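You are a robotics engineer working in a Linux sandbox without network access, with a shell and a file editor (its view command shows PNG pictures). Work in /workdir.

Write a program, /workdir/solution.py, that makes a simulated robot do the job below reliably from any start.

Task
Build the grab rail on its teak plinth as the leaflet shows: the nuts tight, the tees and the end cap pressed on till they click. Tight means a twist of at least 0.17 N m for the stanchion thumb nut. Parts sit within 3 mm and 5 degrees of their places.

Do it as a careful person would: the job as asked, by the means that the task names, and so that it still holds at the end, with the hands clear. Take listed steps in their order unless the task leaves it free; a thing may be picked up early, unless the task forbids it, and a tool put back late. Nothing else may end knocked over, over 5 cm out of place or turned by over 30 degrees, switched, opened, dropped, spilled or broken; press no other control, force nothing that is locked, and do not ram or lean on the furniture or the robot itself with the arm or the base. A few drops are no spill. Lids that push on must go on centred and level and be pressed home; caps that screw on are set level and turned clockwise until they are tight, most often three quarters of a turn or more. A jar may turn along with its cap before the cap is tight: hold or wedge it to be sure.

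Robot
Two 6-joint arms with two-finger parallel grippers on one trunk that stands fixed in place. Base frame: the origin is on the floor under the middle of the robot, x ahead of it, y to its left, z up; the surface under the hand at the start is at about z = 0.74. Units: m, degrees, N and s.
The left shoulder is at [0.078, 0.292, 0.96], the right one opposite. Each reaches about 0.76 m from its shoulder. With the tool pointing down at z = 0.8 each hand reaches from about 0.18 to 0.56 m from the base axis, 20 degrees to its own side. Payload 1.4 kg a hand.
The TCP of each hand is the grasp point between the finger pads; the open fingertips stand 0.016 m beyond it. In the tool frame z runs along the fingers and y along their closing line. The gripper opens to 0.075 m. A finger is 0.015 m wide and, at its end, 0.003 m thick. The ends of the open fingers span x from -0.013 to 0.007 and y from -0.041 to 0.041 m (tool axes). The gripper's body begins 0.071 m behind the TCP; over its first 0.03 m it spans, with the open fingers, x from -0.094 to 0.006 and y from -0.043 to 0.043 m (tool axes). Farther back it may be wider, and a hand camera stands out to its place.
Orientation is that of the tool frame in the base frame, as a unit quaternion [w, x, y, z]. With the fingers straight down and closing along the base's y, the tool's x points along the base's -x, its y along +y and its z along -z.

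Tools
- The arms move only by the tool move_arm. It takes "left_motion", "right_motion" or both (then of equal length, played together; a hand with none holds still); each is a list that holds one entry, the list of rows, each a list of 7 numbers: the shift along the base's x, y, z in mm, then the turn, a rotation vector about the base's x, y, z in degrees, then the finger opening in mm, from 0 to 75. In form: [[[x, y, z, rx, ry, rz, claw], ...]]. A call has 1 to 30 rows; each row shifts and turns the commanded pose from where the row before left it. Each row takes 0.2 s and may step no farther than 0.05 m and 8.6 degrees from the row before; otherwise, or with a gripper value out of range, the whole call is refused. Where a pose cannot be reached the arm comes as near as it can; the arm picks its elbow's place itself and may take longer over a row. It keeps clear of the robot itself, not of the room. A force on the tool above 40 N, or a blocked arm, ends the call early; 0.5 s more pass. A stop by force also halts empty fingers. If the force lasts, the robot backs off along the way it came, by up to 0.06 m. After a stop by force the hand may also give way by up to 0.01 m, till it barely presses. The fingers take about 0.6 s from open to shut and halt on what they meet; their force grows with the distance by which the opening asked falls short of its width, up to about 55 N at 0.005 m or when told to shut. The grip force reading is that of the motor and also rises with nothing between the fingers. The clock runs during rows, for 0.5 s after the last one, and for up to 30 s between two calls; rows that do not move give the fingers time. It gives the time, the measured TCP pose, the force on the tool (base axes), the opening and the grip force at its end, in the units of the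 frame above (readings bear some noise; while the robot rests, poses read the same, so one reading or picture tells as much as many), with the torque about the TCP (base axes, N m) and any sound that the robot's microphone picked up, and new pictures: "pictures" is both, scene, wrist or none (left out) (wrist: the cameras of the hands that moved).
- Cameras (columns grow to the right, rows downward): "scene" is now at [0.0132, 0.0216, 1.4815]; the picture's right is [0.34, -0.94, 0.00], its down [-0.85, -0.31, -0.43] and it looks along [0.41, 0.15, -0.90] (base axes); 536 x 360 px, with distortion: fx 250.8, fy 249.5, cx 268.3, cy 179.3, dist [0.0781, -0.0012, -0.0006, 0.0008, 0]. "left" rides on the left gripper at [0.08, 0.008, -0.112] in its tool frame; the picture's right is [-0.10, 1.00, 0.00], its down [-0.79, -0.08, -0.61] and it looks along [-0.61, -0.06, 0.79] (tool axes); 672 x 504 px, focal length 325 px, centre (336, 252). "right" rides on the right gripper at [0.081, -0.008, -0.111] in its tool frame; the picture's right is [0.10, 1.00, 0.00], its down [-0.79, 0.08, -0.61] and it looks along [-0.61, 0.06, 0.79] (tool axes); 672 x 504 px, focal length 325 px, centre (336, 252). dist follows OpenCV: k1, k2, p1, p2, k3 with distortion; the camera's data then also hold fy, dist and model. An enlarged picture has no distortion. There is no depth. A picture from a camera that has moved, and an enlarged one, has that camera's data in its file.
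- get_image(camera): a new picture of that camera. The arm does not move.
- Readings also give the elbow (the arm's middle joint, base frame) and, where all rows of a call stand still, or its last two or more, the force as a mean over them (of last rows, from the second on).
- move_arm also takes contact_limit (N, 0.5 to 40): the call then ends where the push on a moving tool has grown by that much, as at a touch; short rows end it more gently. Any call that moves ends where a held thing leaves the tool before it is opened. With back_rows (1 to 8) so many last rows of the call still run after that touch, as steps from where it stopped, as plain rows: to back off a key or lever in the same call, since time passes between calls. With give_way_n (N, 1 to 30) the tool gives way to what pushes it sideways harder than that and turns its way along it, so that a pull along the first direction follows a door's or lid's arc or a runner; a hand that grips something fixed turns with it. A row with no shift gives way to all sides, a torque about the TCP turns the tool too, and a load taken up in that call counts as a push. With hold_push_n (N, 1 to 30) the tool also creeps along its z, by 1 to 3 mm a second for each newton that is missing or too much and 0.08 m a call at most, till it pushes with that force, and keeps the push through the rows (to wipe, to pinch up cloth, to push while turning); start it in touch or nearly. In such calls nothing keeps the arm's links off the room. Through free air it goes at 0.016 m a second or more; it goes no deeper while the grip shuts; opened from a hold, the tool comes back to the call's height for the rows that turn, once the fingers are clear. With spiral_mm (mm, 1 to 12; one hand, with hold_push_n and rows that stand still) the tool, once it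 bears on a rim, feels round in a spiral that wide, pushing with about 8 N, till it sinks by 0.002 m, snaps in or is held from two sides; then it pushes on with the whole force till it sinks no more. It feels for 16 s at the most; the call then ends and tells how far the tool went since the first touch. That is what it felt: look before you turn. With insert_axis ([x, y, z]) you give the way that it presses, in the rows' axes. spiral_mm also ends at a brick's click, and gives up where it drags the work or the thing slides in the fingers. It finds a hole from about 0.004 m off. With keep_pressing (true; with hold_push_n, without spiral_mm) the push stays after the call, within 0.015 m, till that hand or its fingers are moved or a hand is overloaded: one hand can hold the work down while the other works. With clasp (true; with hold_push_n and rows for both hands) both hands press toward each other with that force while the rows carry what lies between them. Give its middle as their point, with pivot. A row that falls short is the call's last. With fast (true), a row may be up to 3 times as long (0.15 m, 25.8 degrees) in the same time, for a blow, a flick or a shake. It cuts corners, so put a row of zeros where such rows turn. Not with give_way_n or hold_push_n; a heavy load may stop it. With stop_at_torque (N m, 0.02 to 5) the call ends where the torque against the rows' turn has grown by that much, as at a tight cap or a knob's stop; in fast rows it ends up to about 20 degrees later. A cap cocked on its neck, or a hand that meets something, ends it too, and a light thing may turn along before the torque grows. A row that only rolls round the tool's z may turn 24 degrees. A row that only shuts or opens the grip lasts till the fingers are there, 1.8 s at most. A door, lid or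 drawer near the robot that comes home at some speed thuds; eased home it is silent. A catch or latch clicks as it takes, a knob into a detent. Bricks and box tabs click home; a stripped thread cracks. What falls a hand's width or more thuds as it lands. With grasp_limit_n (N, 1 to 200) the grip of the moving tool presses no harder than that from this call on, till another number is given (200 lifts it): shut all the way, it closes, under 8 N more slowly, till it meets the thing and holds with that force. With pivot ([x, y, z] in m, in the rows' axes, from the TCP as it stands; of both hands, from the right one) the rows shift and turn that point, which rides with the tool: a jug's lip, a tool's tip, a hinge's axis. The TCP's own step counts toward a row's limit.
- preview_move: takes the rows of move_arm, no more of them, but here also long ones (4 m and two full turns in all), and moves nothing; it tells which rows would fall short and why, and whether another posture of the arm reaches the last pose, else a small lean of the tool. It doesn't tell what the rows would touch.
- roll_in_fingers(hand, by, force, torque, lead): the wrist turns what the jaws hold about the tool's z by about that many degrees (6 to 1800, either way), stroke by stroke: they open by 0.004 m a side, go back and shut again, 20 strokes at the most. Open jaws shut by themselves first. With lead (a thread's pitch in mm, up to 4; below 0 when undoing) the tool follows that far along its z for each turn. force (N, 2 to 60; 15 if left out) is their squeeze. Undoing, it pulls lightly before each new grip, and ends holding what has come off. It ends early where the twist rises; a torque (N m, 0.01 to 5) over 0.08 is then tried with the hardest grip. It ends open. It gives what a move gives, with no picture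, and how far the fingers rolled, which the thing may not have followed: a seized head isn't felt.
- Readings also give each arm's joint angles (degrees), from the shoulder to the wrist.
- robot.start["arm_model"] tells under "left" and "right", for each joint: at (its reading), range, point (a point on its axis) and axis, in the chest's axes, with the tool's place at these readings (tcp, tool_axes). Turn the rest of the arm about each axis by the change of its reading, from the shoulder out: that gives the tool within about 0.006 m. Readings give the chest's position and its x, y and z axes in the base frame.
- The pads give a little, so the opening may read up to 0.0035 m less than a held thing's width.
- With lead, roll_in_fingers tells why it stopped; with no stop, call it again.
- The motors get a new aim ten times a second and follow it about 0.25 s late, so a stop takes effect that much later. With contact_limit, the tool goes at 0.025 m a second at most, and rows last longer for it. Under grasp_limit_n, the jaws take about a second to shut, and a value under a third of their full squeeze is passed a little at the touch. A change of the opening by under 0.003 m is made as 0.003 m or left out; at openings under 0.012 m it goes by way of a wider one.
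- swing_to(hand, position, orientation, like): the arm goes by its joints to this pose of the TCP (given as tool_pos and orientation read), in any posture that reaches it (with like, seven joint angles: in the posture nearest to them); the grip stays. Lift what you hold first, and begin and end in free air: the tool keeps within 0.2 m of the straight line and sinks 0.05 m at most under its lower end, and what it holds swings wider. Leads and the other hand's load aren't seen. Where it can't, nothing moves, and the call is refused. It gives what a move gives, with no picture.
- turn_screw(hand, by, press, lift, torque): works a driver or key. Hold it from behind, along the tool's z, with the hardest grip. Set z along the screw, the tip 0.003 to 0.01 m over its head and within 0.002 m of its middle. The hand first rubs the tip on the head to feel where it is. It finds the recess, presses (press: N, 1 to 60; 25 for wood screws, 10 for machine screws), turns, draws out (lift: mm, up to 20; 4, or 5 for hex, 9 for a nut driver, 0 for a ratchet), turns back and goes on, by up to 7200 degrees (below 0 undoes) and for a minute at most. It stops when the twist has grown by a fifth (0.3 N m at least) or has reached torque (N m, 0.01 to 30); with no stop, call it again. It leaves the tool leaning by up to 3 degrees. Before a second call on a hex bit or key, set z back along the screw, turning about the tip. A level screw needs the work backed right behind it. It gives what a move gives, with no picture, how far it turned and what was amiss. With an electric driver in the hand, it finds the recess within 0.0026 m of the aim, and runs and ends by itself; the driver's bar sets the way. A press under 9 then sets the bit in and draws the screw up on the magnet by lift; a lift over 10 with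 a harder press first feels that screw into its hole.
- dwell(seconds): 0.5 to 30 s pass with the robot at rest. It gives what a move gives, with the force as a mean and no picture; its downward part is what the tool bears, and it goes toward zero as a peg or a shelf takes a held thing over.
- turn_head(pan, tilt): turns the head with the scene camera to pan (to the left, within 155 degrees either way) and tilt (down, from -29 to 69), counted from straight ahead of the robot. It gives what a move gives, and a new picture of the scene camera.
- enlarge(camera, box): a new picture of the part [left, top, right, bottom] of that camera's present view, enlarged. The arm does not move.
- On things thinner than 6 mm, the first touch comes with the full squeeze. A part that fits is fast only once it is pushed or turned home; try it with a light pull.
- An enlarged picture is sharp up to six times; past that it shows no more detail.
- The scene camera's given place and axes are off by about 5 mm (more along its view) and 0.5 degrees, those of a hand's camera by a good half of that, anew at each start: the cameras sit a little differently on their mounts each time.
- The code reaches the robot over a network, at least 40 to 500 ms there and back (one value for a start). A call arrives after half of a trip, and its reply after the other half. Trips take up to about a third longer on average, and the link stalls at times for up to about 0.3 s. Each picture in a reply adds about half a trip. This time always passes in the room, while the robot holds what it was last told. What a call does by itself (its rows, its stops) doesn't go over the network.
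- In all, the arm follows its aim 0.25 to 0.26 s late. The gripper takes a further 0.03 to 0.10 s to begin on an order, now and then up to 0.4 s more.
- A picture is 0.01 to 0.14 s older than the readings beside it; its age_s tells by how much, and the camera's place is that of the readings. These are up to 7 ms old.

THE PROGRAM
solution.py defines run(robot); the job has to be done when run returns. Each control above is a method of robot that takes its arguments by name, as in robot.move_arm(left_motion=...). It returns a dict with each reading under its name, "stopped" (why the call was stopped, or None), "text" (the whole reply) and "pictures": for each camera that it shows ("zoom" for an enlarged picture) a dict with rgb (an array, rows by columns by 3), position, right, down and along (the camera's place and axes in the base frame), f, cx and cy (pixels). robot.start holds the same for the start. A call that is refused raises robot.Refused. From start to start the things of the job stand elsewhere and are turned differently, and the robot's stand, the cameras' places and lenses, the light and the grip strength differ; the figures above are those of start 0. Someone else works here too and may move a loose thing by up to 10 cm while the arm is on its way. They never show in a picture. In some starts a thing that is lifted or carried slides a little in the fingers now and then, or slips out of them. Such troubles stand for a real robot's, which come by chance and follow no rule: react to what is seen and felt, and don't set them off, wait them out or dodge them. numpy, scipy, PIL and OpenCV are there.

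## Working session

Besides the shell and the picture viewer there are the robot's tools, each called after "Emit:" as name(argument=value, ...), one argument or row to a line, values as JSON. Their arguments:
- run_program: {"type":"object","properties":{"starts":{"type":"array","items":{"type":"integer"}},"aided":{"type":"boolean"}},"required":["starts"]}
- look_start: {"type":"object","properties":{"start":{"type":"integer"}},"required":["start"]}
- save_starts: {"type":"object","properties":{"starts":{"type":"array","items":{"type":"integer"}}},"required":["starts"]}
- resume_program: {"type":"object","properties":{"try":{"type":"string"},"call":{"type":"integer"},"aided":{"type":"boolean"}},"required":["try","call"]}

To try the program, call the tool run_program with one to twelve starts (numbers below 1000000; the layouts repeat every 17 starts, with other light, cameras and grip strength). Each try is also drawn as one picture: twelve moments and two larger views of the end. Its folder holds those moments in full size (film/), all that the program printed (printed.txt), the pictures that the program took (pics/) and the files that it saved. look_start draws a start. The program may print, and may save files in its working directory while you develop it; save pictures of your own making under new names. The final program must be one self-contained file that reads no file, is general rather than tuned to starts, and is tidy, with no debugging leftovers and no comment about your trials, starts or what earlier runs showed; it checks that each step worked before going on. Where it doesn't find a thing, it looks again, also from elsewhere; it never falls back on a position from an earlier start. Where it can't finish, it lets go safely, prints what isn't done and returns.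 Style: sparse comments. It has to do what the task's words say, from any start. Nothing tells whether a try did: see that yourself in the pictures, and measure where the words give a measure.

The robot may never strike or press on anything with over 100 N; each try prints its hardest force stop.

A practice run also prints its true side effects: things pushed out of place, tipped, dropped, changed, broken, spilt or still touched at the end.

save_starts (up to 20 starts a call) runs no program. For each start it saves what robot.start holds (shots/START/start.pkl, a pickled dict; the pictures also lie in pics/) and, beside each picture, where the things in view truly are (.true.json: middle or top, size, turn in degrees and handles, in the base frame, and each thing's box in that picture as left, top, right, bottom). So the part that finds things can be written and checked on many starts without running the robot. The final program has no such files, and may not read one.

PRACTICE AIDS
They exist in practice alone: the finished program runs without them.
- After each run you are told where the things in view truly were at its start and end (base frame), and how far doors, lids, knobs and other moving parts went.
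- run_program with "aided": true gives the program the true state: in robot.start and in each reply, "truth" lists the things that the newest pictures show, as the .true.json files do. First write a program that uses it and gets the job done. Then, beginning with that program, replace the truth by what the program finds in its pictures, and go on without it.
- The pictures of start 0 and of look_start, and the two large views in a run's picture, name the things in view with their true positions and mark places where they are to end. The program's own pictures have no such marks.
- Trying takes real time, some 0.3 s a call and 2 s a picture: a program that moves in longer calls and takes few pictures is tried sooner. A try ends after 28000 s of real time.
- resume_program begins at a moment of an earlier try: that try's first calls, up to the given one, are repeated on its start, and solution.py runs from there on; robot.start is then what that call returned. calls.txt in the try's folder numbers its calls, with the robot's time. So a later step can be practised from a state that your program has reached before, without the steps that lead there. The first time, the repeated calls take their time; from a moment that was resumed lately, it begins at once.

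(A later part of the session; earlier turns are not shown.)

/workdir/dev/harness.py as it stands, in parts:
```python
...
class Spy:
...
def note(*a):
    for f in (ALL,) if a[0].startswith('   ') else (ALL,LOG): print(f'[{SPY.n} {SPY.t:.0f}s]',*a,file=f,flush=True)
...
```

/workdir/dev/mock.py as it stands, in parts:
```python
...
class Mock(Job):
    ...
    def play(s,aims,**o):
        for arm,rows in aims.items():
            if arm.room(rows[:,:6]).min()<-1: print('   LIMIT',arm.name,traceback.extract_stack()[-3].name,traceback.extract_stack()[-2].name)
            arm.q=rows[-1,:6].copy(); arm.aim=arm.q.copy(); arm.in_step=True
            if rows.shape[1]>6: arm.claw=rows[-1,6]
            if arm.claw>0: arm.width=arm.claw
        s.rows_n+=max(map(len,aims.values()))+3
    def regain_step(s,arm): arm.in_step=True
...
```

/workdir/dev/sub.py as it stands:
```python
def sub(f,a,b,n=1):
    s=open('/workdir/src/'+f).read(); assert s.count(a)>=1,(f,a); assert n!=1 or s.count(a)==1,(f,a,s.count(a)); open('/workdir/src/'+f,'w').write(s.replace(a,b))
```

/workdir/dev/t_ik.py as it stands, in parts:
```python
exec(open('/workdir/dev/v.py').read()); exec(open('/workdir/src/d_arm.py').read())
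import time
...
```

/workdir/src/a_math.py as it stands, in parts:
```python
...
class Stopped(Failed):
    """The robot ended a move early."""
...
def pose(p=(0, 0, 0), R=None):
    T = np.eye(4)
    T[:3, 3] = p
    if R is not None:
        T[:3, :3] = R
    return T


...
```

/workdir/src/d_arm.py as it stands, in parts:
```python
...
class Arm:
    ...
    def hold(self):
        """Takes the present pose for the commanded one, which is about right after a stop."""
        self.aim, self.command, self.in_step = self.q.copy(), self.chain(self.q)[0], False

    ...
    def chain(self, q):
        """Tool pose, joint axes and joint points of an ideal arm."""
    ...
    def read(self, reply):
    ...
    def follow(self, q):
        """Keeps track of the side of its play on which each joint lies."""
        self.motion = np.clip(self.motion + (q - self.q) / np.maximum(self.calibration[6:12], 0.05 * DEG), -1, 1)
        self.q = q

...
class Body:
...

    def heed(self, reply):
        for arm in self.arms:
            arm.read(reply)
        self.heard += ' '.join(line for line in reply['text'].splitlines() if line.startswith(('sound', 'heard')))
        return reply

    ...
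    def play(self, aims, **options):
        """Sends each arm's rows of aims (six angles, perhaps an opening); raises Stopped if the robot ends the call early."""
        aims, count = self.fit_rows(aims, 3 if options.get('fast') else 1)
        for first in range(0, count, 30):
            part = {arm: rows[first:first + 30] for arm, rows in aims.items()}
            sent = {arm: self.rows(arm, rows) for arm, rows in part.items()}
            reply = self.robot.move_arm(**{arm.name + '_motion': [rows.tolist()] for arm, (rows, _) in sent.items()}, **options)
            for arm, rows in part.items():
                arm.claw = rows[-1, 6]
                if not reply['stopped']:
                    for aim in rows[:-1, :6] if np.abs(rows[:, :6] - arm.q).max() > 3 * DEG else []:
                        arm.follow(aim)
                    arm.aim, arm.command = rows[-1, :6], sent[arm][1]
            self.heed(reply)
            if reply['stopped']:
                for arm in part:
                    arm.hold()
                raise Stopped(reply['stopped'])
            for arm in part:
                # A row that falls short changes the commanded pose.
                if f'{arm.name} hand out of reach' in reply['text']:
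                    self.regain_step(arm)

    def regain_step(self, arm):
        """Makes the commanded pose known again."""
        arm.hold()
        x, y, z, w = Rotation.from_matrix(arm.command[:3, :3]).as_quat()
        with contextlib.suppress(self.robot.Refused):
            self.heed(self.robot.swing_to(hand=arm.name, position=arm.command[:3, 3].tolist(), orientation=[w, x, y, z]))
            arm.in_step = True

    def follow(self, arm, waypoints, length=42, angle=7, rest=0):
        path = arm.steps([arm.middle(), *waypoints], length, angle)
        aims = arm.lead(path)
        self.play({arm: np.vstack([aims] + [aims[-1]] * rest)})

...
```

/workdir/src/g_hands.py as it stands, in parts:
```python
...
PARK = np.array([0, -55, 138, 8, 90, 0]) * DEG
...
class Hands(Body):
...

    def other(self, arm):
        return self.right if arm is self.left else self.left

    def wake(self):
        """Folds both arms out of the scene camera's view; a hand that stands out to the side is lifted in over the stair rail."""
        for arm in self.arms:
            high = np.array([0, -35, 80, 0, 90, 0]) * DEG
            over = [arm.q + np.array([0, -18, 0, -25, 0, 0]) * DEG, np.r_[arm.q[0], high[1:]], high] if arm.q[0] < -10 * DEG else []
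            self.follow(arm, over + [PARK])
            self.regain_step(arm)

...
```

```bash
cd /workdir && cat dev/harness.py && cat dev/sub.py && cat dev/build.py && cat dev/mk.sh && cat dev/t.sh dev/n.sh
```

```text
# dev only: loaded after the sources; truth-based survey, notes, fit pictures, checkpoints
import pickle,os,time,json,traceback
from PIL import Image
np.set_printoptions(precision=1,suppress=True,linewidth=200)
NAMES={'teak plinth':'plinth','stanchion pad':'pad','rail stanchion':'stanchion','stanchion thumb nut':'nut','tee fitting':'tee','rail end cap':'cap','leather grip':'grip','grab rail tube':'tube','tube rest':'rest','grab rail leaflet':'leaflet'}
def truth_pose(t):
    n=NAMES[t['name']]; c=np.array(t['centre']); sh=KINDS[n].shape
    if n in('tube','grip'): R=turn(EZ,t['yaw']+180)
    elif n=='tee' and t['tilt']>45: R=turn(EZ,t['yaw']-90)@turn(EY,90)
    else: R=turn(EZ,wrap(t['yaw']+90,180))
    return pose(c-R[:3,:3]@sh.middle,R[:3,:3])
class Spy:
    def __init__(s,r): s.r=r; s.start=r.start; s.Refused=r.Refused; s.n=0; s.t=0; s.truth=[]; s.texts=[]
    def __getattr__(s,k):
        f=getattr(s.r,k)
        def g(**a):
            r=f(**a); s.n+=1; s.t=r.get('time',s.t); s.truth=r.get('truth',s.truth); s.last=r
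            extra=[l for l in r['text'].split('\n') if l and not l.startswith(('time','left_','right_','left joints allow','right joints allow','chest','head','picture','stops so far','hardest press'))]
            if extra and k not in('get_image','enlarge'): note('REPLY',k,' | '.join(extra)[:300],'@',[f.name for f in traceback.extract_stack()[-6:-2]] if 'reach' in r['text'] else '')
            return r
        return g
SPY=None; LOG=open('notes.txt','w')
ALL=open('all.txt','w')
def note(*a):
    for f in (ALL,) if a[0].startswith('   ') else (ALL,LOG): print(f'[{SPY.n} {SPY.t:.0f}s]',*a,file=f,flush=True)
_Fit=Fit; os.makedirs('fits',exist_ok=True); _last=[None,None,0]
class Fit(_Fit):
    def __init__(s,view,frame,parts,spread,reaches,blockers=()):
        super().__init__(view,frame,parts,spread,reaches,blockers)
        if _last[0] is not view: _last[0]=view; _last[1]=view.rgb.astype(np.uint8).copy(); _last[2]=SPY.n
        uv=view.project(apply(s.seen,s.points)); e=s.errors(s.x)
        for p,ee,ww in zip(uv,e,s.weight):
            cv2.circle(_last[1],tuple((p*16).astype(int)),16,(0,255,0) if ww>.3 and abs(ee)<2*s.scale else (255,0,255),-1,cv2.LINE_AA,4)
        Image.fromarray(_last[1]).save(f'fits/{_last[2]:04d}.jpg',quality=88)
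        name=[k.name for k in KINDS.values() if k.shape is parts[0][0]]
        note('   fit',*name,'share %.2f n %.0f'%(s.share,s.count),s.x[:3]/MM,s.x[3:]/DEG)
def truth_survey(h):
    r=h.robot.turn_head(pan=5,tilt=58); T={}
    for t in h.robot.start.get('truth',[])+r['truth']: T[t['name'],tuple(np.round(t['centre'],2))]=t
    h.world.things=[Thing(NAMES[t['name']],truth_pose(t)) for t in T.values() if t['name'] in NAMES]
    for t in T.values():
        if t['name'].startswith(('teal','blue')):
            c=np.array(t['centre'])[:2]-(.085*t['name'].startswith('blue'),0); h.world.corner=c-(.07,-.813)
            h.world.clutter=[Shape([Solid(box((c[0]/MM-35,c[0]/MM+205),(c[1]/MM-88,c[1]/MM+88),(740,778)))])]
    if not h.world.all('rest'): h.world.things.append(Thing('rest',h.world.all('grip')[0].pose@shift(-.029,0,-.029)))
    if not h.world.all('leaflet'): h.world.things.append(Thing('leaflet',h.world.all('rest')[0].pose@shift(.2,.04,0)))
    note('things',[t.name for t in h.world.things],h.world.corner*1e3)
    h.sight.calibrator.forget_place(h.world.plinth.pose,8,1)
def checkpoint(h,name):
    robot,h.robot=h.robot,None
    import copyreg
    ids={id(v):k for k,v in globals().items() if isinstance(v,(Shape,type))}; ids.update({id(v):'KINDS:'+k for k,v in KINDS.items()})
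    class P(pickle.Pickler):
        def persistent_id(s,o): return ids.get(id(o))
    P(open(f'ck_{name}.pkl','wb')).dump((SPY.n,h)); h.robot=robot; note('CHECKPOINT',name,SPY.n)
def restore(path,robot):
    class U(pickle.Unpickler):
        def persistent_load(s,k): return KINDS[k[6:]] if k.startswith('KINDS:') else globals()[k]
    n,h=U(open(path,'rb')).load(); h.robot=robot; robot.n=n; return h
def nearest_truth(thing):
    c=[t for t in SPY.truth if NAMES.get(t['name'])==thing.name]
    return min(c,key=lambda t:norm(t['centre']-thing.middle)) if c else None
_measure=Hands.measure
def _m(h,arm,*a,**k):
    v=_measure(h,arm,*a,**k); P=nearest_truth(h.world.plinth)
    if P:
        ep=h.world.plinth.middle-P['centre']; t=arm.load and nearest_truth(arm.load)
        if t: e=arm.load.middle-t['centre']; note('   TRUTH',arm.name,arm.load.name,'rel',(e-ep)/MM,'plinth',ep/MM,'yaw %.0f'%heading(-arm.tool()[:3,0]))
    return v
Hands.measure=_m
def nut_truth(n):
    t=nearest_truth(n); return t and ('%.1f'%((t['centre'][2]-TABLE)/MM),t['yaw'])
def resurvey(h):
    for a in h.arms: h.park(a)
    r=h.robot.turn_head(pan=5,tilt=58); w=h.world; keep=[t for t in w.things if t.seat is not None or t.name=='plinth']
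    new=[Thing(NAMES[t['name']],truth_pose(t)) for t in r['truth'] if t['name'] in NAMES]
    new=[t for t in new if not any(k.name==t.name and norm(k.middle-t.middle)<(.2 if t.name=='plinth' else .015) for k in keep)]
    for n in('rest','leaflet'):
        if not any(t.name==n for t in new): new+=w.all(n)
    w.things=keep+new; note('things',[t.name for t in new])
LAG=open('lag.txt','w')
def lag_log(arm,k): print(arm.name[0],arm.load.name if arm.load else '-',arm.run_ups,*np.round(np.r_[arm.q/DEG,arm.sides,(arm.aim-arm.q)/DEG],3),file=LAG,flush=True)
def boot(robot,pattern):
    global SPY
    SPY=robot=Spy(robot); s=os.getcwd().split('start')[-1]
    return restore('/workdir/runs/'+pattern%s,robot)
def rel_truth(h,thing):
    t=nearest_truth(thing); P=nearest_truth(h.world.plinth)
    return t and P and ((np.array(t['centre'])-P['centre'])/MM,t['yaw'],t.get('tilt'))
_restore=restore
def restore(path,robot):
    h=_restore(path,robot)
    for a in h.arms: a.__dict__.setdefault('busy',False)
    for t in h.world.all('tee'):
        if t.seat is not None: t.seat[2,3]=RAIL_HEIGHT*MM
    return h

_restore2=restore
def restore(path,robot):
    h=_restore2(path,robot); h.sight.__dict__.setdefault('sights',[EX,EZ]); [a.__dict__.setdefault('weight',0.) for a in h.arms]; return h

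def staged(h,steps):
    try:
        for name,f in steps: f(); checkpoint(h,name)
    except BaseException:
        checkpoint(h,'fail'); raise

import traceback
def note_trouble(h,step,e):
    tb=traceback.extract_tb(e.__traceback__)
    note('TROUBLE',step.__name__,type(e).__name__,e,'@','>'.join(f.name for f in tb[1:]), tb[-1].lineno if not isinstance(e,Failed) else '')
_restore3=restore
def restore(path,robot):
    h=_restore3(path,robot); [a.__dict__.setdefault('way_out',EZ) for a in h.arms]
    for t in h.world.things: t.kind=KINDS[t.name]; t.shape=t.kind.shape
    return h
_restore4=restore
def restore(path,robot):
    h=_restore4(path,robot)
    for a in h.arms:
        if not hasattr(a,'lens'): a.lens=View(pickle.load(open('/workdir/shots/0/start.pkl','rb'))['pictures'][a.name])
    return h
def record_zooms():
    _look=Body.look_at
    def look(h,arm,thing=None,*a):
        v=_look(h,arm,thing,*a)
        if thing is not None and thing.shape.radius<SMALL:
            h.world.settle(); h.target=thing; checkpoint(h,'z%d'%SPY.n); d=dict(vars(v)); d['rgb']=d['rgb'].astype(np.uint8)
            pickle.dump((arm.name,thing.pose,d,[d],nearest_truth(thing),nearest_truth(h.world.plinth)),open('z%d.pkl'%SPY.n,'wb'))
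        return v
    Body.look_at=look
_restore5=restore
def restore(path,robot):
    h=_restore5(path,robot); h.world.__dict__.setdefault('skew',np.zeros(3)); return h
_restore6=restore
def restore(path,robot):
    h=_restore6(path,robot); [a.__dict__.setdefault('weight_at',np.zeros(3)) for a in h.arms]; return h
_restore7=restore
def restore(path,robot):
    h=_restore7(path,robot); [a.__dict__.setdefault('drift',np.zeros(6)) for a in h.arms]; return h
_restore8=restore
def restore(path,robot):
    h=_restore8(path,robot); h.__dict__.setdefault('retrying',False); return h
_restore9=restore
def restore(path,robot):
    h=_restore9(path,robot); h.__dict__.setdefault('stretched',17); h.world.__dict__.setdefault('upset',False)
    for t in h.world.things: t.__dict__.setdefault('origin',t.pose)
    return h
def sub(f,a,b,n=1):
    s=open('/workdir/src/'+f).read(); assert s.count(a)>=1,(f,a); assert n!=1 or s.count(a)==1,(f,a,s.count(a)); open('/workdir/src/'+f,'w').write(s.replace(a,b))
# builds the final program: python3 dev/build.py [out]
import glob,re,sys,ast
src=''.join(open(f).read() for f in sorted(glob.glob('/workdir/src/*.py')))
lines=[l for l in src.split('\n') if not re.match(r'\s*(if [^:]+: )?(note|lag_log|checkpoint|note_trouble)\(',l)]
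src='\n'.join(lines)
src=re.sub(r'except Exception as trouble:\n(\s+if done ==)',r'except Exception:\n\1',src)
ast.parse(src)
assert not re.search(r'\b(note|nut_truth|truth|checkpoint|SPY)\b',src)
open(sys.argv[1] if sys.argv[1:] else '/workdir/solution.py','w').write(src)
print(len(lines),'lines, longest',max(map(len,lines)))
#!/bin/bash
cd /workdir; export OMP_NUM_THREADS=1; (python3 dev/mock.py "$@" 0 1 2 3 4 5 6 7 8 > /tmp/m1.txt 2>&1 & python3 dev/mock.py "$@" 9 10 11 12 13 14 15 16 > /tmp/m2.txt 2>&1; wait); cat /tmp/m1.txt /tmp/m2.txt | grep -v 'is built' | sed -E 's/RELAY //g; s/\. +/ /g; s/\.\]/]/g; s/ corner.*//' | paste -sd' ' | sed 's/LAYOUT/\n/g' | cut -c1-260
#!/bin/bash
# troubles only
for r in "$@"; do echo "== $r"; W=${W:-210} /workdir/dev/n.sh $r | grep -E 'TROUBLE|REPLY|RESULT' | grep -vE 'torque grew|heard: snap$'; done
#!/bin/bash
# compact notes: dev/n.sh RUN [from] [to]
sed -E 's/ ?\|? ?hardest press of base[^|]*//; s/ ?\|? ?stops so far[^|]*//; s/; the commanded pose[^@]*//' /workdir/runs/$1/notes.txt | grep -vE 'REPLY [a-z_]+ *$|\] stroke ' | awk -v a=${2:-0} -v b=${3:-99999} '{n=substr($1,2)+0; if(n>=a&&n<=b) print}' | cut -c1-${W:-200}
```

```bash
cd /workdir && cp -r src bak/src_12 && cat > solution.py <<'EOF'
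import glob,traceback
for _f in sorted(glob.glob('/workdir/src/*.py'))+['/workdir/dev/harness.py']: exec(compile(open(_f).read(),_f,'exec'))
def run(robot):
    global SPY
    SPY=robot=Spy(robot); h=Job(robot)
    h.wake()
    L,R=h.arms
    def st(tag): note(tag,'R aim-q',(R.aim-R.q)/DEG*10,'R q',R.q/DEG*10)
    def test(tag):
        # go there and back by joints; the lag on arrival shows the command's offset
        q0=PARK+np.array([0,25,-30,0,0,0])*DEG
        h.follow(R,[q0+np.array([5,5,5,5,5,5])*DEG],rest=1); h.follow(R,[q0],rest=2); st(tag)
        h.follow(R,[PARK],rest=2); st('   parked')
    test('base'); test('base')
    for k in range(4):
        h.regain_step(L); st('after left swing')
    test('after swings')
    for k in range(4):
        try:
            h.play({L:np.linspace(L.aim,L.aim+np.array([0,0,0,0,0,(-1)**k*60])*DEG,8)},stop_at_torque=0.02)
            note('no stop')
        except Stopped as e: note('stop',e); note(robot.last['text'][:900])
        st('after left stop')
        h.regain_step(L); st('after left swing')
    test('after torque stops')
    h.regain_step(R); test('regained')
    for k in range(4):
        try:
            h.play({L:np.linspace(L.aim,L.aim+np.array([0,(-1)**k*10,0,0,0,0])*DEG,8)},contact_limit=0.5)
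            note('no stop')
        except Stopped as e: note('stop',e)
        st('after left stop')
        h.regain_step(L); st('after left swing')
    test('after force stops')
    h.regain_step(R); test('regained')
EOF
```

```text
(no output)
```

Emit:
run_program(
  starts=[202],
  aided=true,
)

```text
start 202: the program ran to its end; ended at 89 s after 48 calls; force stops 0; side effects: none; picture: runs/066_start202/film.png
truly, at the start (base frame, m): teak plinth middle [0.41, 0.135, 0.763], turned 94.0 degrees; stanchion pad middle [0.422, 0.32, 0.744], turned -92.0 degrees; rail stanchion middle [0.471, 0.407, 0.773], turned -109.0 degrees; stanchion pad middle [0.368, -0.063, 0.744], turned -102.0 degrees; rail stanchion middle [0.35, -0.143, 0.773], turned -90.0 degrees; leather grip middle [0.599, 0.131, 0.769], turned 178.0 degrees; grab rail tube middle [0.541, 0.141, 0.764], turned 178.0 degrees; tee fitting middle [0.682, 0.329, 0.755], turned 32.0 degrees; tee fitting middle [0.487, -0.101, 0.755], turned -60.0 degrees; stanchion thumb nut middle [0.36, 0.471, 0.747], turned -180.0 degrees; stanchion thumb nut middle [0.468, -0.186, 0.747], turned -84.0 degrees; stanchion thumb nut middle [0.617, -0.115, 0.747], turned 35.0 degrees; rail end cap middle [0.563, -0.051, 0.753], turned 53.0 degrees; teal vinyl pleat middle [0.34, -0.318, 0.756], turned 0.0 degrees; blue vinyl bolster middle [0.425, -0.318, 0.759], turned 0.0 degrees; backrest backer middle [0.42, -0.605, 0.754], turned -90.0 degrees
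truly, at the end (base frame, m): teak plinth middle [0.41, 0.135, 0.763], turned 94.0 degrees; stanchion pad middle [0.422, 0.32, 0.744], turned -92.0 degrees; rail stanchion middle [0.471, 0.407, 0.773], turned -109.0 degrees; stanchion pad middle [0.368, -0.063, 0.744], turned -102.0 degrees; rail stanchion middle [0.35, -0.143, 0.773], turned -90.0 degrees; leather grip middle [0.599, 0.131, 0.769], turned 178.0 degrees; grab rail tube middle [0.541, 0.141, 0.764], turned 178.0 degrees; tee fitting middle [0.682, 0.329, 0.755], turned 32.0 degrees; tee fitting middle [0.487, -0.101, 0.755], turned -60.0 degrees; stanchion thumb nut middle [0.69, 0.424, 0.747], turned -77.0 degrees; stanchion thumb nut middle [0.36, 0.471, 0.747], turned -180.0 degrees; stanchion thumb nut middle [0.468, -0.186, 0.747], turned -84.0 degrees; stanchion thumb nut middle [0.617, -0.115, 0.747], turned 35.0 degrees; rail end cap middle [0.563, -0.051, 0.753], turned 53.0 degrees; teal vinyl pleat middle [0.34, -0.318, 0.756], turned 0.0 degrees; blue vinyl bolster middle [0.425, -0.318, 0.759], turned 0.0 degrees
```

```bash
cd /workdir && cut -c1-420 runs/066_start202/all.txt | head -120
```

```text
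[7 17s] base R aim-q [-2.6 -4.4 -2.1 -7.5 -5.7 -2.1] R q [  -1.8 -301.6 1077.9   83.8  900.1   -2.7]
[8 19s]    parked R aim-q [ 0.7 -1.9  3.2  5.2 -1.7  2.6] R q [   3.7 -554.1 1381.    71.1  907.3    2.2]
[10 22s] base R aim-q [-6.4 -2.9 -4.6 -7.3 -7.8 -3.9] R q [   2.  -303.1 1080.4   83.6  902.2   -0.9]
[11 24s]    parked R aim-q [-4.6 -1.5  8.2  4.5 -6.3  2. ] R q [   4.2 -554.5 1376.    71.8  900.7    2.8]
[12 25s] after left swing R aim-q [-4.5 -1.3  7.7  4.7 -6.7  1.9] R q [   4.1 -554.7 1376.5   71.6  901.1    2.9]
[13 26s] after left swing R aim-q [-4.6 -1.3  7.6  4.7 -6.3  2. ] R q [   4.2 -554.7 1376.6   71.6  900.7    2.8]
[14 27s] after left swing R aim-q [-4.6 -1.3  7.5  4.7 -6.3  2. ] R q [   4.2 -554.7 1376.7   71.6  900.7    2.8]
[15 28s] after left swing R aim-q [-4.6 -1.3  7.4  4.7 -6.6  1.9] R q [   4.2 -554.7 1376.8   71.6  901.     2.9]
[17 31s] after swings R aim-q [-1.3 -1.5 -6.3 -9.8 -3.7 -3. ] R q [  -3.1 -304.5 1082.1   86.1  898.1   -1.8]
[18 33s]    parked R aim-q [ 2.  -6.4 10.3  4.4  1.8  1. ] R q [   2.4 -549.6 1373.9   71.9  903.8    3.8]
[19 38s] no stop
[19 38s] after left stop R aim-q [ 2.2 -6.3  9.6  4.1  1.6  0.7] R q [   2.2 -549.7 1374.6   72.2  904.     4.1]
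[20 39s] after left swing R aim-q [ 2.2 -6.1  9.2  4.4  1.6  0.7] R q [   2.2 -549.9 1375.    71.9  904.     4.1]
[21 45s] no stop
[21 45s] after left stop R aim-q [ 2.1 -6.4  8.7  4.   1.7  1. ] R q [   2.3 -549.6 1375.5   72.3  903.9    3.8]
[22 46s] after left swing R aim-q [ 2.1 -6.4  8.6  4.   1.7  1. ] R q [   2.3 -549.6 1375.6   72.3  903.9    3.8]
[23 52s] no stop
[23 52s] after left stop R aim-q [ 2.4 -6.3  8.3  3.7  1.5  0.7] R q [   2.  -549.7 1375.9   72.6  904.1    4.1]
[24 53s] after left swing R aim-q [ 2.4 -6.3  8.3  3.7  1.5  0.7] R q [   2.  -549.7 1375.9   72.6  904.1    4.1]
[25 58s] no stop
[25 58s] after left stop R aim-q [ 2.4 -6.3  7.6  3.5  1.5  0.7] R q [   2.  -549.7 1376.6   72.8  904.1    4.1]
[26 59s] after left swing R aim-q [ 2.2 -6.4  7.5  3.6  1.9  0.8] R q [   2.2 -549.6 1376.7   72.7  903.7    4. ]
[28 62s] after torque stops R aim-q [ -4.8  -5.    3.8 -14.7  -7.3  -4.5] R q [   0.4 -301.  1072.    91.   901.7   -0.3]
[29 64s]    parked R aim-q [3.5 1.5 5.5 1.7 2.4 2. ] R q [   0.9 -557.5 1378.7   74.6  892.     2.8]
[32 68s] regained R aim-q [-4.2 -6.  -3.4 -5.8 -5.8 -3.9] R q [  -0.2 -300.  1079.2   82.1  900.2   -0.9]
[33 70s]    parked R aim-q [2.  3.4 2.4 5.5 0.  0.8] R q [   2.4 -559.4 1381.8   70.8  905.6    4. ]
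[34 71s] REPLY move_arm stopped in row 2 (left hand): the force on the tool changed by as much as was asked; the commanded pose now lies on the row's line, as far along as the tool got @ 
[34 71s] stop stopped in row 2 (left hand): the force on the tool changed by as much as was asked; the commanded pose now lies on the row's line, as far along as the tool got
[34 71s] after left stop R aim-q [ 1.5  3.6  2.4  5.6 -0.5  1.1] R q [   2.9 -559.6 1381.8   70.7  906.1    3.7]
[35 72s] after left swing R aim-q [ 1.5  3.6  2.4  5.5 -0.5  1.1] R q [   2.9 -559.6 1381.8   70.8  906.1    3.7]
[36 73s] REPLY move_arm stopped in row 2 (left hand): the force on the tool changed by as much as was asked; the commanded pose now lies on the row's line, as far along as the tool got @ 
[36 73s] stop stopped in row 2 (left hand): the force on the tool changed by as much as was asked; the commanded pose now lies on the row's line, as far along as the tool got
[36 73s] after left stop R aim-q [ 1.3  3.6  2.4  5.5 -0.4  1. ] R q [   3.1 -559.6 1381.8   70.8  906.     3.8]
[37 74s] after left swing R aim-q [ 1.3  3.6  2.4  5.5 -0.4  1. ] R q [   3.1 -559.6 1381.8   70.8  906.     3.8]
[38 75s] REPLY move_arm stopped in row 1 (left hand): the force on the tool changed by as much as was asked; the commanded pose now lies on the row's line, as far along as the tool got @ 
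[38 75s] stop stopped in row 1 (left hand): the force on the tool changed by as much as was asked; the commanded pose now lies on the row's line, as far along as the tool got
[38 75s] after left stop R aim-q [ 0.5  3.6  2.3  5.4 -0.5  0.8] R q [   3.9 -559.6 1381.9   70.9  906.1    4. ]
[39 76s] after left swing R aim-q [ 0.5  3.6  2.3  5.4 -0.5  0.8] R q [   3.9 -559.6 1381.9   70.9  906.1    4. ]
[40 77s] REPLY move_arm stopped in row 2 (left hand): the force on the tool changed by as much as was asked; the commanded pose now lies on the row's line, as far along as the tool got @ 
[40 77s] stop stopped in row 2 (left hand): the force on the tool changed by as much as was asked; the commanded pose now lies on the row's line, as far along as the tool got
[40 77s] after left stop R aim-q [ 0.2  3.6  2.3  5.6 -0.3  1.1] R q [   4.2 -559.6 1381.9   70.7  905.9    3.7]
[41 78s] after left swing R aim-q [ 0.2  3.6  2.3  5.6 -0.3  1.1] R q [   4.2 -559.6 1381.9   70.7  905.9    3.7]
[43 81s] after force stops R aim-q [-1.7 -1.5 -7.   3.7 -6.7 -3. ] R q [  -2.7 -304.5 1082.8   72.6  901.1   -1.8]
[44 83s]    parked R aim-q [ 1.2  3.1  5.5 19.1 -0.3  1.9] R q [   3.2 -559.1 1378.7   64.6  897.     2.9]
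[47 87s] regained R aim-q [-0.6 -2.6 -4.8 -7.3 -2.5 -2.8] R q [  -3.8 -303.4 1080.6   83.6  896.9   -2. ]
[48 89s]    parked R aim-q [-5.9 -1.4  4.3  8.4 -4.2  2.7] R q [  10.3 -554.6 1379.9   67.9  909.8    2.1]
```

```bash
cd /workdir && python3 - <<'EOF'
exec(open('/workdir/dev/sub.py').read())
sub('d_arm.py','''        """Makes the commanded pose known again."""
        arm.hold()
        x, y, z, w = Rotation.from_matrix(arm.command[:3, :3]).as_quat()
        with contextlib.suppress(self.robot.Refused):
            self.heed(self.robot.swing_to(hand=arm.name, position=arm.command[:3, 3].tolist(), orientation=[w, x, y, z]))
            arm.in_step = True
''','''        """Makes the commanded pose known again. The other arm's next rows then count from where it stands."""
        arm.hold()
        x, y, z, w = Rotation.from_matrix(arm.command[:3, :3]).as_quat()
        with contextlib.suppress(self.robot.Refused):
            self.heed(self.robot.swing_to(hand=arm.name, position=arm.command[:3, 3].tolist(), orientation=[w, x, y, z]))
            other = self.other(arm)
            arm.in_step, other.command = True, other.chain(other.q)[0]
''')
sub('g_hands.py','''    def other(self, arm):
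        return self.right if arm is self.left else self.left

''','')
sub('d_arm.py','''    def heed(self, reply):''','''    def other(self, arm):
        return self.right if arm is self.left else self.left

    def heed(self, reply):''')
EOF
cat > solution.py <<'EOF'
import glob,traceback
for _f in sorted(glob.glob('/workdir/src/*.py'))+['/workdir/dev/harness.py']: exec(compile(open(_f).read(),_f,'exec'))
def run(robot):
    global SPY
    SPY=robot=Spy(robot); h=Job(robot)
    h.wake()
    L,R=h.arms
    def st(tag): note(tag,'R aim-q',(R.aim-R.q)/DEG*10)
    def test(tag):
        q0=PARK+np.array([0,25,-30,0,0,0])*DEG
        h.follow(R,[q0+np.array([5,5,5,5,5,5])*DEG],rest=1); h.follow(R,[q0],rest=2); st(tag)
        h.follow(R,[PARK],rest=2)
    test('base'); test('base')
    for k in range(8):
        h.regain_step(L)
        h.follow(L,[PARK+np.array([0,5*(k%2),0,0,0,0])*DEG])
        test('after swing')
    h.regain_step(R); test('regained')
    for k in range(8):
        try:
            h.play({L:np.linspace(L.aim,L.aim+np.array([0,(-1)**k*10,0,0,0,0])*DEG,8)},contact_limit=0.5)
            note('no stop')
        except Stopped as e: pass
        test('after stop')
    h.regain_step(R); test('regained')
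    for k in range(6):
        h.follow(L,[PARK+np.array([0,5*(k%2),0,0,0,0])*DEG])
        test('after left move')
    for k in range(4):
        robot.turn_head(pan=5*k,tilt=58)
        test('after head')
EOF
```

```text
(no output)
```

Emit:
run_program(
  starts=[202],
  aided=true,
)

```text
start 202: the program ran to its end; ended at 205 s after 131 calls; force stops 0; side effects: none; picture: runs/067_start202/film.png
truly, at the start (base frame, m): teak plinth middle [0.41, 0.135, 0.763], turned 94.0 degrees; stanchion pad middle [0.422, 0.32, 0.744], turned -92.0 degrees; rail stanchion middle [0.471, 0.407, 0.773], turned -109.0 degrees; stanchion pad middle [0.368, -0.063, 0.744], turned -102.0 degrees; rail stanchion middle [0.35, -0.143, 0.773], turned -90.0 degrees; leather grip middle [0.599, 0.131, 0.769], turned 178.0 degrees; grab rail tube middle [0.541, 0.141, 0.764], turned 178.0 degrees; tee fitting middle [0.682, 0.329, 0.755], turned 32.0 degrees; tee fitting middle [0.487, -0.101, 0.755], turned -60.0 degrees; stanchion thumb nut middle [0.36, 0.471, 0.747], turned -180.0 degrees; stanchion thumb nut middle [0.468, -0.186, 0.747], turned -84.0 degrees; stanchion thumb nut middle [0.617, -0.115, 0.747], turned 35.0 degrees; rail end cap middle [0.563, -0.051, 0.753], turned 53.0 degrees; teal vinyl pleat middle [0.34, -0.318, 0.756], turned 0.0 degrees; blue vinyl bolster middle [0.425, -0.318, 0.759], turned 0.0 degrees; backrest backer middle [0.42, -0.605, 0.754], turned -90.0 degrees
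truly, at the end (base frame, m): teak plinth middle [0.41, 0.135, 0.763], turned 94.0 degrees; stanchion pad middle [0.422, 0.32, 0.744], turned -92.0 degrees; rail stanchion middle [0.471, 0.407, 0.773], turned -109.0 degrees; stanchion pad middle [0.368, -0.063, 0.744], turned -102.0 degrees; rail stanchion middle [0.35, -0.143, 0.773], turned -90.0 degrees; leather grip middle [0.599, 0.131, 0.769], turned 178.0 degrees; grab rail tube middle [0.541, 0.141, 0.764], turned 178.0 degrees; tee fitting middle [0.682, 0.329, 0.755], turned 32.0 degrees; tee fitting middle [0.487, -0.101, 0.755], turned -60.0 degrees; stanchion thumb nut middle [0.69, 0.424, 0.747], turned -77.0 degrees; stanchion thumb nut middle [0.36, 0.471, 0.747], turned -180.0 degrees; stanchion thumb nut middle [0.468, -0.186, 0.747], turned -84.0 degrees; stanchion thumb nut middle [0.617, -0.115, 0.747], turned 35.0 degrees; rail end cap middle [0.563, -0.051, 0.753], turned 53.0 degrees; teal vinyl pleat middle [0.34, -0.318, 0.756], turned 0.0 degrees; blue vinyl bolster middle [0.425, -0.318, 0.759], turned 0.0 degrees
```

```bash
cd /workdir && grep -v REPLY runs/067_start202/all.txt | cut -c1-200
```

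```text
[7 17s] base R aim-q [-3.7 -5.1 -3.9 -7.3 -6.7 -4.6]
[10 22s] base R aim-q [-5.2 -2.4 -7.  -3.4 -7.  -2.9]
[15 29s] after swing R aim-q [ -1.4  -2.1 -10.1 -12.6  -1.6  -4.6]
[20 36s] after swing R aim-q [ -3.5  -3.7 -15.   -8.4  -8.6  -3.9]
[25 43s] after swing R aim-q [ -2.6   1.4 -14.5 -11.7  -2.6  -4.6]
[30 50s] after swing R aim-q [ -5.3   4.3 -18.4 -12.5  -8.5  -4.8]
[35 57s] after swing R aim-q [  2.   -4.  -10.6 -13.3  -0.6  -4.6]
[40 64s] after swing R aim-q [ -5.3  -3.9 -11.1  -9.7 -10.6  -5.7]
[45 70s] after swing R aim-q [ -6.8   5.8 -17.1 -15.6  -7.4  -7. ]
[50 77s] after swing R aim-q [ -2.3  -3.5 -10.4 -11.7  -2.6   1. ]
[54 83s] regained R aim-q [-1.5 -3.7 -6.5 -5.7 -2.6 -5.5]
[58 89s] after stop R aim-q [ 1.5 -8.  -0.2  2.6 -1.7 -4.7]
[62 96s] after stop R aim-q [ 0.2 -7.7  8.9  6.4 -4.1 -0.9]
[66 102s] after stop R aim-q [  0.  -14.   23.3  10.6  -4.3   1.2]
[70 109s] after stop R aim-q [  5.1 -14.6  32.7  11.4  -4.4   0.1]
[74 115s] after stop R aim-q [  5.2 -14.5  36.2  18.5  -3.4   2.2]
[78 122s] after stop R aim-q [  8.1 -20.5  46.9  31.4  -0.9   4.2]
[82 129s] after stop R aim-q [  3.1 -23.2  51.   36.4 -10.5   5.3]
[86 136s] after stop R aim-q [  1.3 -28.9  48.   53.5 -11.5   8.2]
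[90 142s] regained R aim-q [ -8.3   2.3 -12.4  -1.8 -11.7  -1.9]
[94 148s] after left move R aim-q [ -6.3  -2.5 -11.3   0.2  -9.5  -2.9]
[98 154s] after left move R aim-q [-3.5 -3.4 -6.1 -6.5 -5.5 -2.7]
[102 159s] after left move R aim-q [-5.6 -1.9 -6.8 -8.3 -9.4 -3.8]
[106 165s] after left move R aim-q [ -4.9  -0.9  -5.  -10.4  -5.3  -2. ]
[110 172s] after left move R aim-q [-2.8 -2.9 -8.  -6.4 -2.4 -3.7]
[114 178s] after left move R aim-q [-4.3 -4.3 -8.4 -2.8 -6.8 -2.9]
[118 184s] after head R aim-q [-3.7 -1.2 -8.4 -4.9 -5.5 -5.8]
[122 191s] after head R aim-q [-3.4 -2.3 -6.1 -7.5 -5.7 -4.8]
[126 197s] after head R aim-q [ -8.5  -2.5  -7.4  -5.6 -11.7  -3.8]
[130 203s] after head R aim-q [-4.4 -2.7 -8.1 -2.7 -7.7 -2. ]
```

```bash
cd /workdir && python3 - <<'EOF'
exec(open('/workdir/dev/sub.py').read())
sub('d_arm.py','''        """Makes the commanded pose known again. The other arm's next rows then count from where it stands."""
''','''        """Makes the commanded pose known again."""
''')
sub('d_arm.py','''            other = self.other(arm)
            arm.in_step, other.command = True, other.chain(other.q)[0]
''','''            arm.in_step = True
''')
sub('d_arm.py','''            if reply['stopped']:
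                for arm in part:
                    arm.hold()
                raise Stopped(reply['stopped'])
            for arm in part:
                # A row that falls short changes the commanded pose.
                if f'{arm.name} hand out of reach' in reply['text']:
                    self.regain_step(arm)
''','''            # A stop changes the commanded poses of both arms; a row that falls short, that of its own.
            if reply['stopped']:
                for arm in self.arms:
                    arm.hold()
                raise Stopped(reply['stopped'])
            for arm, rows in part.items():
                if f'{arm.name} hand out of reach' in reply['text']:
                    self.regain_step(arm)
                    if np.abs(arm.q - rows[-1, :6]).max() > 8 * DEG:
                        raise Stopped(f'the {arm.name} arm did not get there')
''')
EOF
grep -h "out of reach" runs/063_start*/notes.txt | cut -c1-330; cat dev/held_t.py; cat dev/held_t2.py
```

```text
[660 1144s] REPLY move_arm right hand out of reach, approached as far as the arm can: row 22 (row 22: the arm would meet the robot's body; short by 0.008 m and 2.0 degrees) @ ['fetch', 'approach', 'travel', 'follow']
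[747 1305s] REPLY move_arm left hand out of reach, approached as far as the arm can: row 1 (row 1: the arm would meet the other arm; short by 0.004 m and 0.0 degrees) @ ['thread_tube', 'start_tube', 'shove', 'advance']
[749 1308s] REPLY move_arm right hand out of reach, approached as far as the arm can: row 2 (row 2: the arm would meet the other arm; short by 0.004 m and 1.0 degrees) @ ['fetch', 'approach', 'travel', 'follow']
[752 1310s] REPLY move_arm right hand out of reach, approached as far as the arm can: row 2 (row 2: the arm would meet the other arm; short by 0.01 m and 3.0 degrees) @ ['bring', 'fetch', 'pick', 'run_up']
[755 1312s] REPLY move_arm right hand out of reach, approached as far as the arm can: row 1 (row 1: the arm would meet the other arm; short by 0.008 m and 3.0 degrees) @ ['bring', 'fetch', 'pick', 'run_up']
[758 1314s] REPLY move_arm right hand out of reach, approached as far as the arm can: row 1 (row 1: the arm would meet the other arm; short by 0.018 m and 6.0 degrees) @ ['bring', 'fetch', 'pick', 'run_up']
[761 1316s] REPLY move_arm right hand out of reach, approached as far as the arm can: row 1 (row 1: the arm would meet the other arm; short by 0.008 m and 3.0 degrees) @ ['bring', 'fetch', 'pick', 'run_up']
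[728 1420s] REPLY move_arm left hand out of reach, approached as far as the arm can: row 2 (row 2: the arm would meet the other arm; short by 0.004 m and 0.0 degrees) @ ['thread_tube', 'start_tube', 'shove', 'advance']
[586 1185s] REPLY move_arm right hand out of reach, approached as far as the arm can: row 2 (row 2: the arm would meet the other arm; short by 0.007 m and 1.0 degrees) @ ['fetch', 'approach', 'travel', 'follow']
exec(open('/workdir/dev/off.py').read())
import re
np.set_printoptions(precision=1,suppress=True,linewidth=200)
def cases(run,name):
    out=[];last=None
    for l in open(f'/workdir/runs/{run}/all.txt'):
        m=re.match(r'\[(\d+) \d+s\] +fit (\w+) share',l)
        if m: last=(int(m[1]),m[2])
        m=re.match(r'\[(\d+) \d+s\] +TRUTH (\w+) (\w+) rel \[([^\]]*)\]',l)
        if m and m[3]==name and last==(int(m[1]),name): out.append((int(m[1]),m[2],np.array(m[4].split(),float)))
    return out
def blockers(h,a,thing,mode):
    tool=a.tool(); w=thing.kind.pinches[0][2]
    if mode==0: return [(s,tool@T,2*MM) for s,T in hand_parts(a,w-1)[:3]]
    return [(s,tool@T,0.5*MM) for s,T in hand_parts(a,w+3)[:2]]+[(PALM,tool,2*MM)]
if __name__=='__main__':
    run=sys.argv[1]; h=load(run+'/ck_11.pkl'); ims=[]
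    for c,name,rel in cases(run,'tee'):
        a,v=arm_view(h,run,c,name,39); tool=a.tool(); t=Thing('tee',FLAT)
        R=tool[:3,:3].T@h.world.plinth.pose[:3,:3]; R=rot(np.cross(R[:,1],EY)*np.sign(R[1,1]))@R
        ray=np.array([-3,0,3])*MM-a.camera_mount()[:3,3]; ray/=norm(ray)
        print(c,name,rel)
        for mode in (0,1):
            res=[]
            for d in (-8,-4,0,4,8,12):
                grip=pose(np.array([-3,0,3])*MM+ray*d*MM,R); frame=tool@shift(z=6*MM)
                f=Fit(v,frame,[(TEE,inv(frame)@tool@grip)],np.array([3*MM,1.5*MM,1.5*MM,.7*DEG,2.5*DEG,2*DEG]),(3,1.5,.8,.4),blockers(h,a,t,mode))
                g=inv(tool)@f.pose@inv(frame)@tool@grip
                res.append((f.share,f.count,g[:3,3]/MM,f))
            print('   ',mode,' '.join('%.2f/%3.0f(%4.1f,%4.1f)'%(s,n,g[0],g[2]) for s,n,g,_ in res))
        ims.append(crop(v,(0,0,*v.size),1,[max(res,key=lambda r:r[0])[3]]))
    sheet2(ims[:12],4,.5)
import sys; __name__='x'
exec(open('/workdir/dev/held_t.py').read())
kind=sys.argv[1]; ims=[]
for run in sys.argv[2:]:
    h=load(run+'/ck_11.pkl'); cs=cases(run,kind)
    for c,name,rel in cs[::max(1,len(cs)//4)][:4]:
        t=Thing(kind,FLAT); a,v=arm_view(h,run,c,name,39); tool=a.tool()
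        seat=turn(EX,90) if kind=='cap' else FLAT
        R=tool[:3,:3].T@(h.world.plinth.pose@seat)[:3,:3]; R=rot(np.cross(R[:,2],np.cross(EY,np.cross(R[:,2],EY))/norm(np.cross(R[:,2],EY))))@R
        p,_,_,(x,z)=t.kind.pinches[0]; nominal=np.array([x,0,z])*MM-R@np.array(p)*MM
        frame=tool@shift(z=6*MM); sp=np.array([3*MM,1.5*MM,1.5*MM,.7*DEG,1*DEG,.5*DEG])
        def fit(pos,mode,reaches=(3,1.5,.8,.4)):
            grip=pose(pos,R); f=Fit(v,frame,[(t.shape,inv(frame)@tool@grip)],sp,reaches,blockers(h,a,t,mode))
            return f.share,f.count,(inv(tool)@f.pose@inv(frame)@tool@grip)[:3,3]/MM,f
        best=max((fit(nominal+np.array([dx,0,dz])*MM,1,(6,4,2.5,1.5,.8,.4)) for dx in(-4,0,4) for dz in(-3,2)),key=lambda r:r[1]*r[0])[2]*MM
        ray=best-a.camera_mount()[:3,3]; ray/=norm(ray)
        print(run,c,name,rel,nominal/MM)
        for mode in (0,1):
            res=[fit(best+ray*d*MM,mode) for d in (-8,-4,0,4,8,12)]
            print('   ',mode,' '.join('%.2f/%3.0f(%4.1f,%4.1f)'%(s,n,g[0],g[2]) for s,n,g,_ in res))
        ims.append(crop(v,(0,0,*v.size),1,[max(res,key=lambda r:r[0])[3]]))
sheet2(ims[:16],4,.5)
```

```bash
cd /workdir && cat dev/off.py && ls runs/063_start200 && sed -n '744,750p' runs/063_start200/calls.txt | cut -c1-400; W=200 dev/n.sh 063_start200 730 752; ls runs/063_start200/pics | sed -n '1,5p'
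```

```text
# offline world from a saved start
exec(open('/workdir/dev/v.py').read())
sys.path.insert(0,'/workdir/dev'); from lay import things as lay_things
_h=open('/workdir/dev/harness.py').read(); exec(_h[_h.index('NAMES='):_h.index('class Spy')])
def note(*a): pass
def lag_log(*a): pass
class Dummy:
    def __init__(s,st): s.start=st
def offline(s):
    st=pickle.load(open(f'/workdir/shots/{s}/start.pkl','rb')); h=Hands(Dummy(st))
    T={}
    for k in (s,s+17):
        for t in lay_things(k): T[t['name'],tuple(np.round(t['centre'],2))]=t
    h.world.things=[Thing(NAMES[t['name']],truth_pose(t)) for t in T.values() if t['name'] in NAMES]
    for t in T.values():
        if t['name'].startswith(('teal','blue')):
            c=np.array(t['centre'])[:2]-(.085*t['name'].startswith('blue'),0); h.world.corner=c-(.07,-.813)
            h.world.clutter=[Shape([Solid(box((c[0]/MM-35,c[0]/MM+205),(c[1]/MM-88,c[1]/MM+88),(740,778)))])]
    if not h.world.all('rest'): h.world.things.append(Thing('rest',h.world.all('grip')[0].pose@shift(-.029,0,-.029)))
    if not h.world.all('leaflet'): h.world.things.append(Thing('leaflet',h.world.all('rest')[0].pose@shift(.2,.04,0)))
    for a in h.arms: a.q=PARK.copy(); a.aim=PARK.copy(); a.width=75
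    return h
def mount(h,names):
    for name,z in (('pad',23),('stanchion',31),('tee',RAIL_HEIGHT)):
        if name in names:
            h.world.things=[t for t in h.world.things if t.name!=name]
            for side in SIDES:
                t=Thing(name,FLAT); t.seat=shift(0,side*.1,z*MM); h.world.things.append(t)
    h.world.settle()
def load(path):
    class U(pickle.Unpickler):
        def persistent_load(s,k): return KINDS[k[6:]] if k.startswith('KINDS:') else globals()[k]
    h=U(open('/workdir/runs/'+path,'rb')).load()[1]; h.__dict__.setdefault('stretched',17); h.world.__dict__.setdefault('upset',False)
    for t in h.world.things: t.__dict__.setdefault('origin',t.pose); t.kind=KINDS[t.name]; t.shape=t.kind.shape
    return h
def built(s,names=('pad','stanchion','tee')):
    h=offline(s); h.__class__=Job; w=h.world
    if w.plinth.pose[0,3]<.29:
        dx=min(.298,w.all('rest')[0].pose[0,3]-.052-.072+.03)-w.plinth.pose[0,3]; w.plinth.pose=pose((w.plinth.pose[0,3]+dx,w.plinth.pose[1,3],TABLE))
        for n in('rest','tube','grip'): w.all(n)[0].pose[0,3]+=.02
    w.all('leaflet')[0].pose=pose((w.corner[0]+.47,w.plinth.pose[1,3]+.0,TABLE))
    w.things=[t for t in w.things if t.name!='nut']
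    mount(h,names); return h
def replay(h,run,pic):
    """Puts the arm where a saved picture was taken; gives its view."""
    j=json.load(open(f'/workdir/runs/{run}/pics/{pic}.json')); j['rgb']=np.array(Image.open(f'/workdir/runs/{run}/pics/{pic}.png').convert('RGB')); v=View(j)
    a=h.left if 'left' in pic else h.right; c=a.calibration; a.calibration=c*0; a.q=a.solve(v.pose@inv(a.mount)); a.calibration=c; a.motion=np.zeros(6); v.pose=a.camera(); return a,v
def pic_of(run,call):
    calls=[l.split() for l in open(f'/workdir/runs/{run}/calls.txt')]; calls=[int(c[0]) for c in calls if len(c)>3 and c[3] in('get_image','enlarge','turn_head')]
    files=sorted((f.split('/')[-1][:-4] for f in glob.glob(f'/workdir/runs/{run}/pics/*.png')),key=lambda f:int(f.split('_')[0]))
    return files[len(files)-len(calls)+calls.index(call)]
def view_of(run,call):
    pic=pic_of(run,call); j=json.load(open(f'/workdir/runs/{run}/pics/{pic}.json')); j['rgb']=np.array(Image.open(f'/workdir/runs/{run}/pics/{pic}.png').convert('RGB')); return View(j)
def crop(v,box,s,fits=()):
    im=cv2.resize(v.rgb.astype(np.uint8)[box[1]:box[3],box[0]:box[2]],None,fx=s,fy=s,interpolation=cv2.INTER_CUBIC)
    for fit in fits:
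        uv=v.project(apply(fit.seen,fit.points)); e=fit.errors(fit.x)
        for p,ee,ww in zip(uv,e,fit.weight):
            cv2.circle(im,tuple((((p-box[:2]+.5)*s-.5)*16).astype(int)),28,(0,255,0) if ww>.3 and abs(ee)<2*fit.scale else (255,0,255),-1,cv2.LINE_AA,4)
    return im
def sheet2(ims,cols,scale=1):
    h=max(i.shape[0] for i in ims); w=max(i.shape[1] for i in ims); S=np.zeros((h*-(-len(ims)//cols),w*cols,3),np.uint8)
    for k,i in enumerate(ims): S[k//cols*h:k//cols*h+i.shape[0],k%cols*w:k%cols*w+i.shape[1]]=i
    Image.fromarray(cv2.resize(S,None,fx=scale,fy=scale,interpolation=cv2.INTER_AREA)).save('/workdir/pics/m.png')
def arm_view(h,run,c,name,width=50):
    v=view_of(run,c); a=h.left if name=='left' else h.right; cal=a.calibration; a.calibration=cal*0; a.q=a.solve(v.pose@inv(a.mount)); a.calibration=cal; a.motion=np.zeros(6); v.pose=a.camera(); a.width=width
    return a,v
all.txt
calls.txt
ck_1.pkl
ck_10.pkl
ck_11.pkl
ck_12.pkl
ck_13.pkl
ck_14.pkl
ck_15.pkl
ck_2.pkl
ck_3.pkl
ck_4.pkl
ck_5.pkl
ck_6.pkl
ck_7.pkl
ck_8.pkl
ck_9.pkl
film
film.png
fits
lag.txt
notes.txt
pics
printed.txt
solution.py
744 1301.6 s move_arm
745 1303.2 s move_arm
746 1304.4 s move_arm
747 1305.2 s move_arm
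748 1306.0 s swing_to
749 1308.2 s move_arm
750 1309.1 s swing_to
[740 1296s] line_up 0 [-0.9 14.6 -1.1 -0.8 14.6 -0.9] [-0.3  0.3  0.2]
[743 1299s] line_up 1 [-0.4 13.1 -0.4 -0.4 13.1 -0.5] [ 0.1  0.1 -0. ]
[744 1302s] shove 382 382.5 [-0.1  0.5 -0.7  0.   0.   0.2] [ 0.1  1.  -2.2] [-0.8 -2.4 -1.6]
[745 1303s] shove 367 366.2 [-0.  -0.8 -0.4  0.1 -0.   0.1] [ 0.8  0.6 -3.5] [-0.3 -2.  -1.3]
[746 1304s] shove 362 361.3 [-0.1 -0.7 -0.3  0.2 -0.   0.1] [ 1.4  0.8 -3.1] [-0.4 -1.5 -1.3]
[747 1305s] REPLY move_arm left hand out of reach, approached as far as the arm can: row 1 (row 1: the arm would meet the other arm; short by 0.004 m and 0.0 degrees) @ ['thread_tube', 'start_tube', '
[748 1306s] shove 352 360.4 [ 0.7  8.4 -0.9 -0.1  0.   0.1] [-0.3  0.3 -0.6] [ 0.  -1.5 -1.6]
[749 1308s] REPLY move_arm right hand out of reach, approached as far as the arm can: row 2 (row 2: the arm would meet the other arm; short by 0.004 m and 1.0 degrees) @ ['fetch', 'approach', 'travel'
[752 1310s] REPLY move_arm right hand out of reach, approached as far as the arm can: row 2 (row 2: the arm would meet the other arm; short by 0.01 m and 3.0 degrees) @ ['bring', 'fetch', 'pick', 'run
000_left.json
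000_left.png
000_right.json
000_right.png
000_scene.json
```

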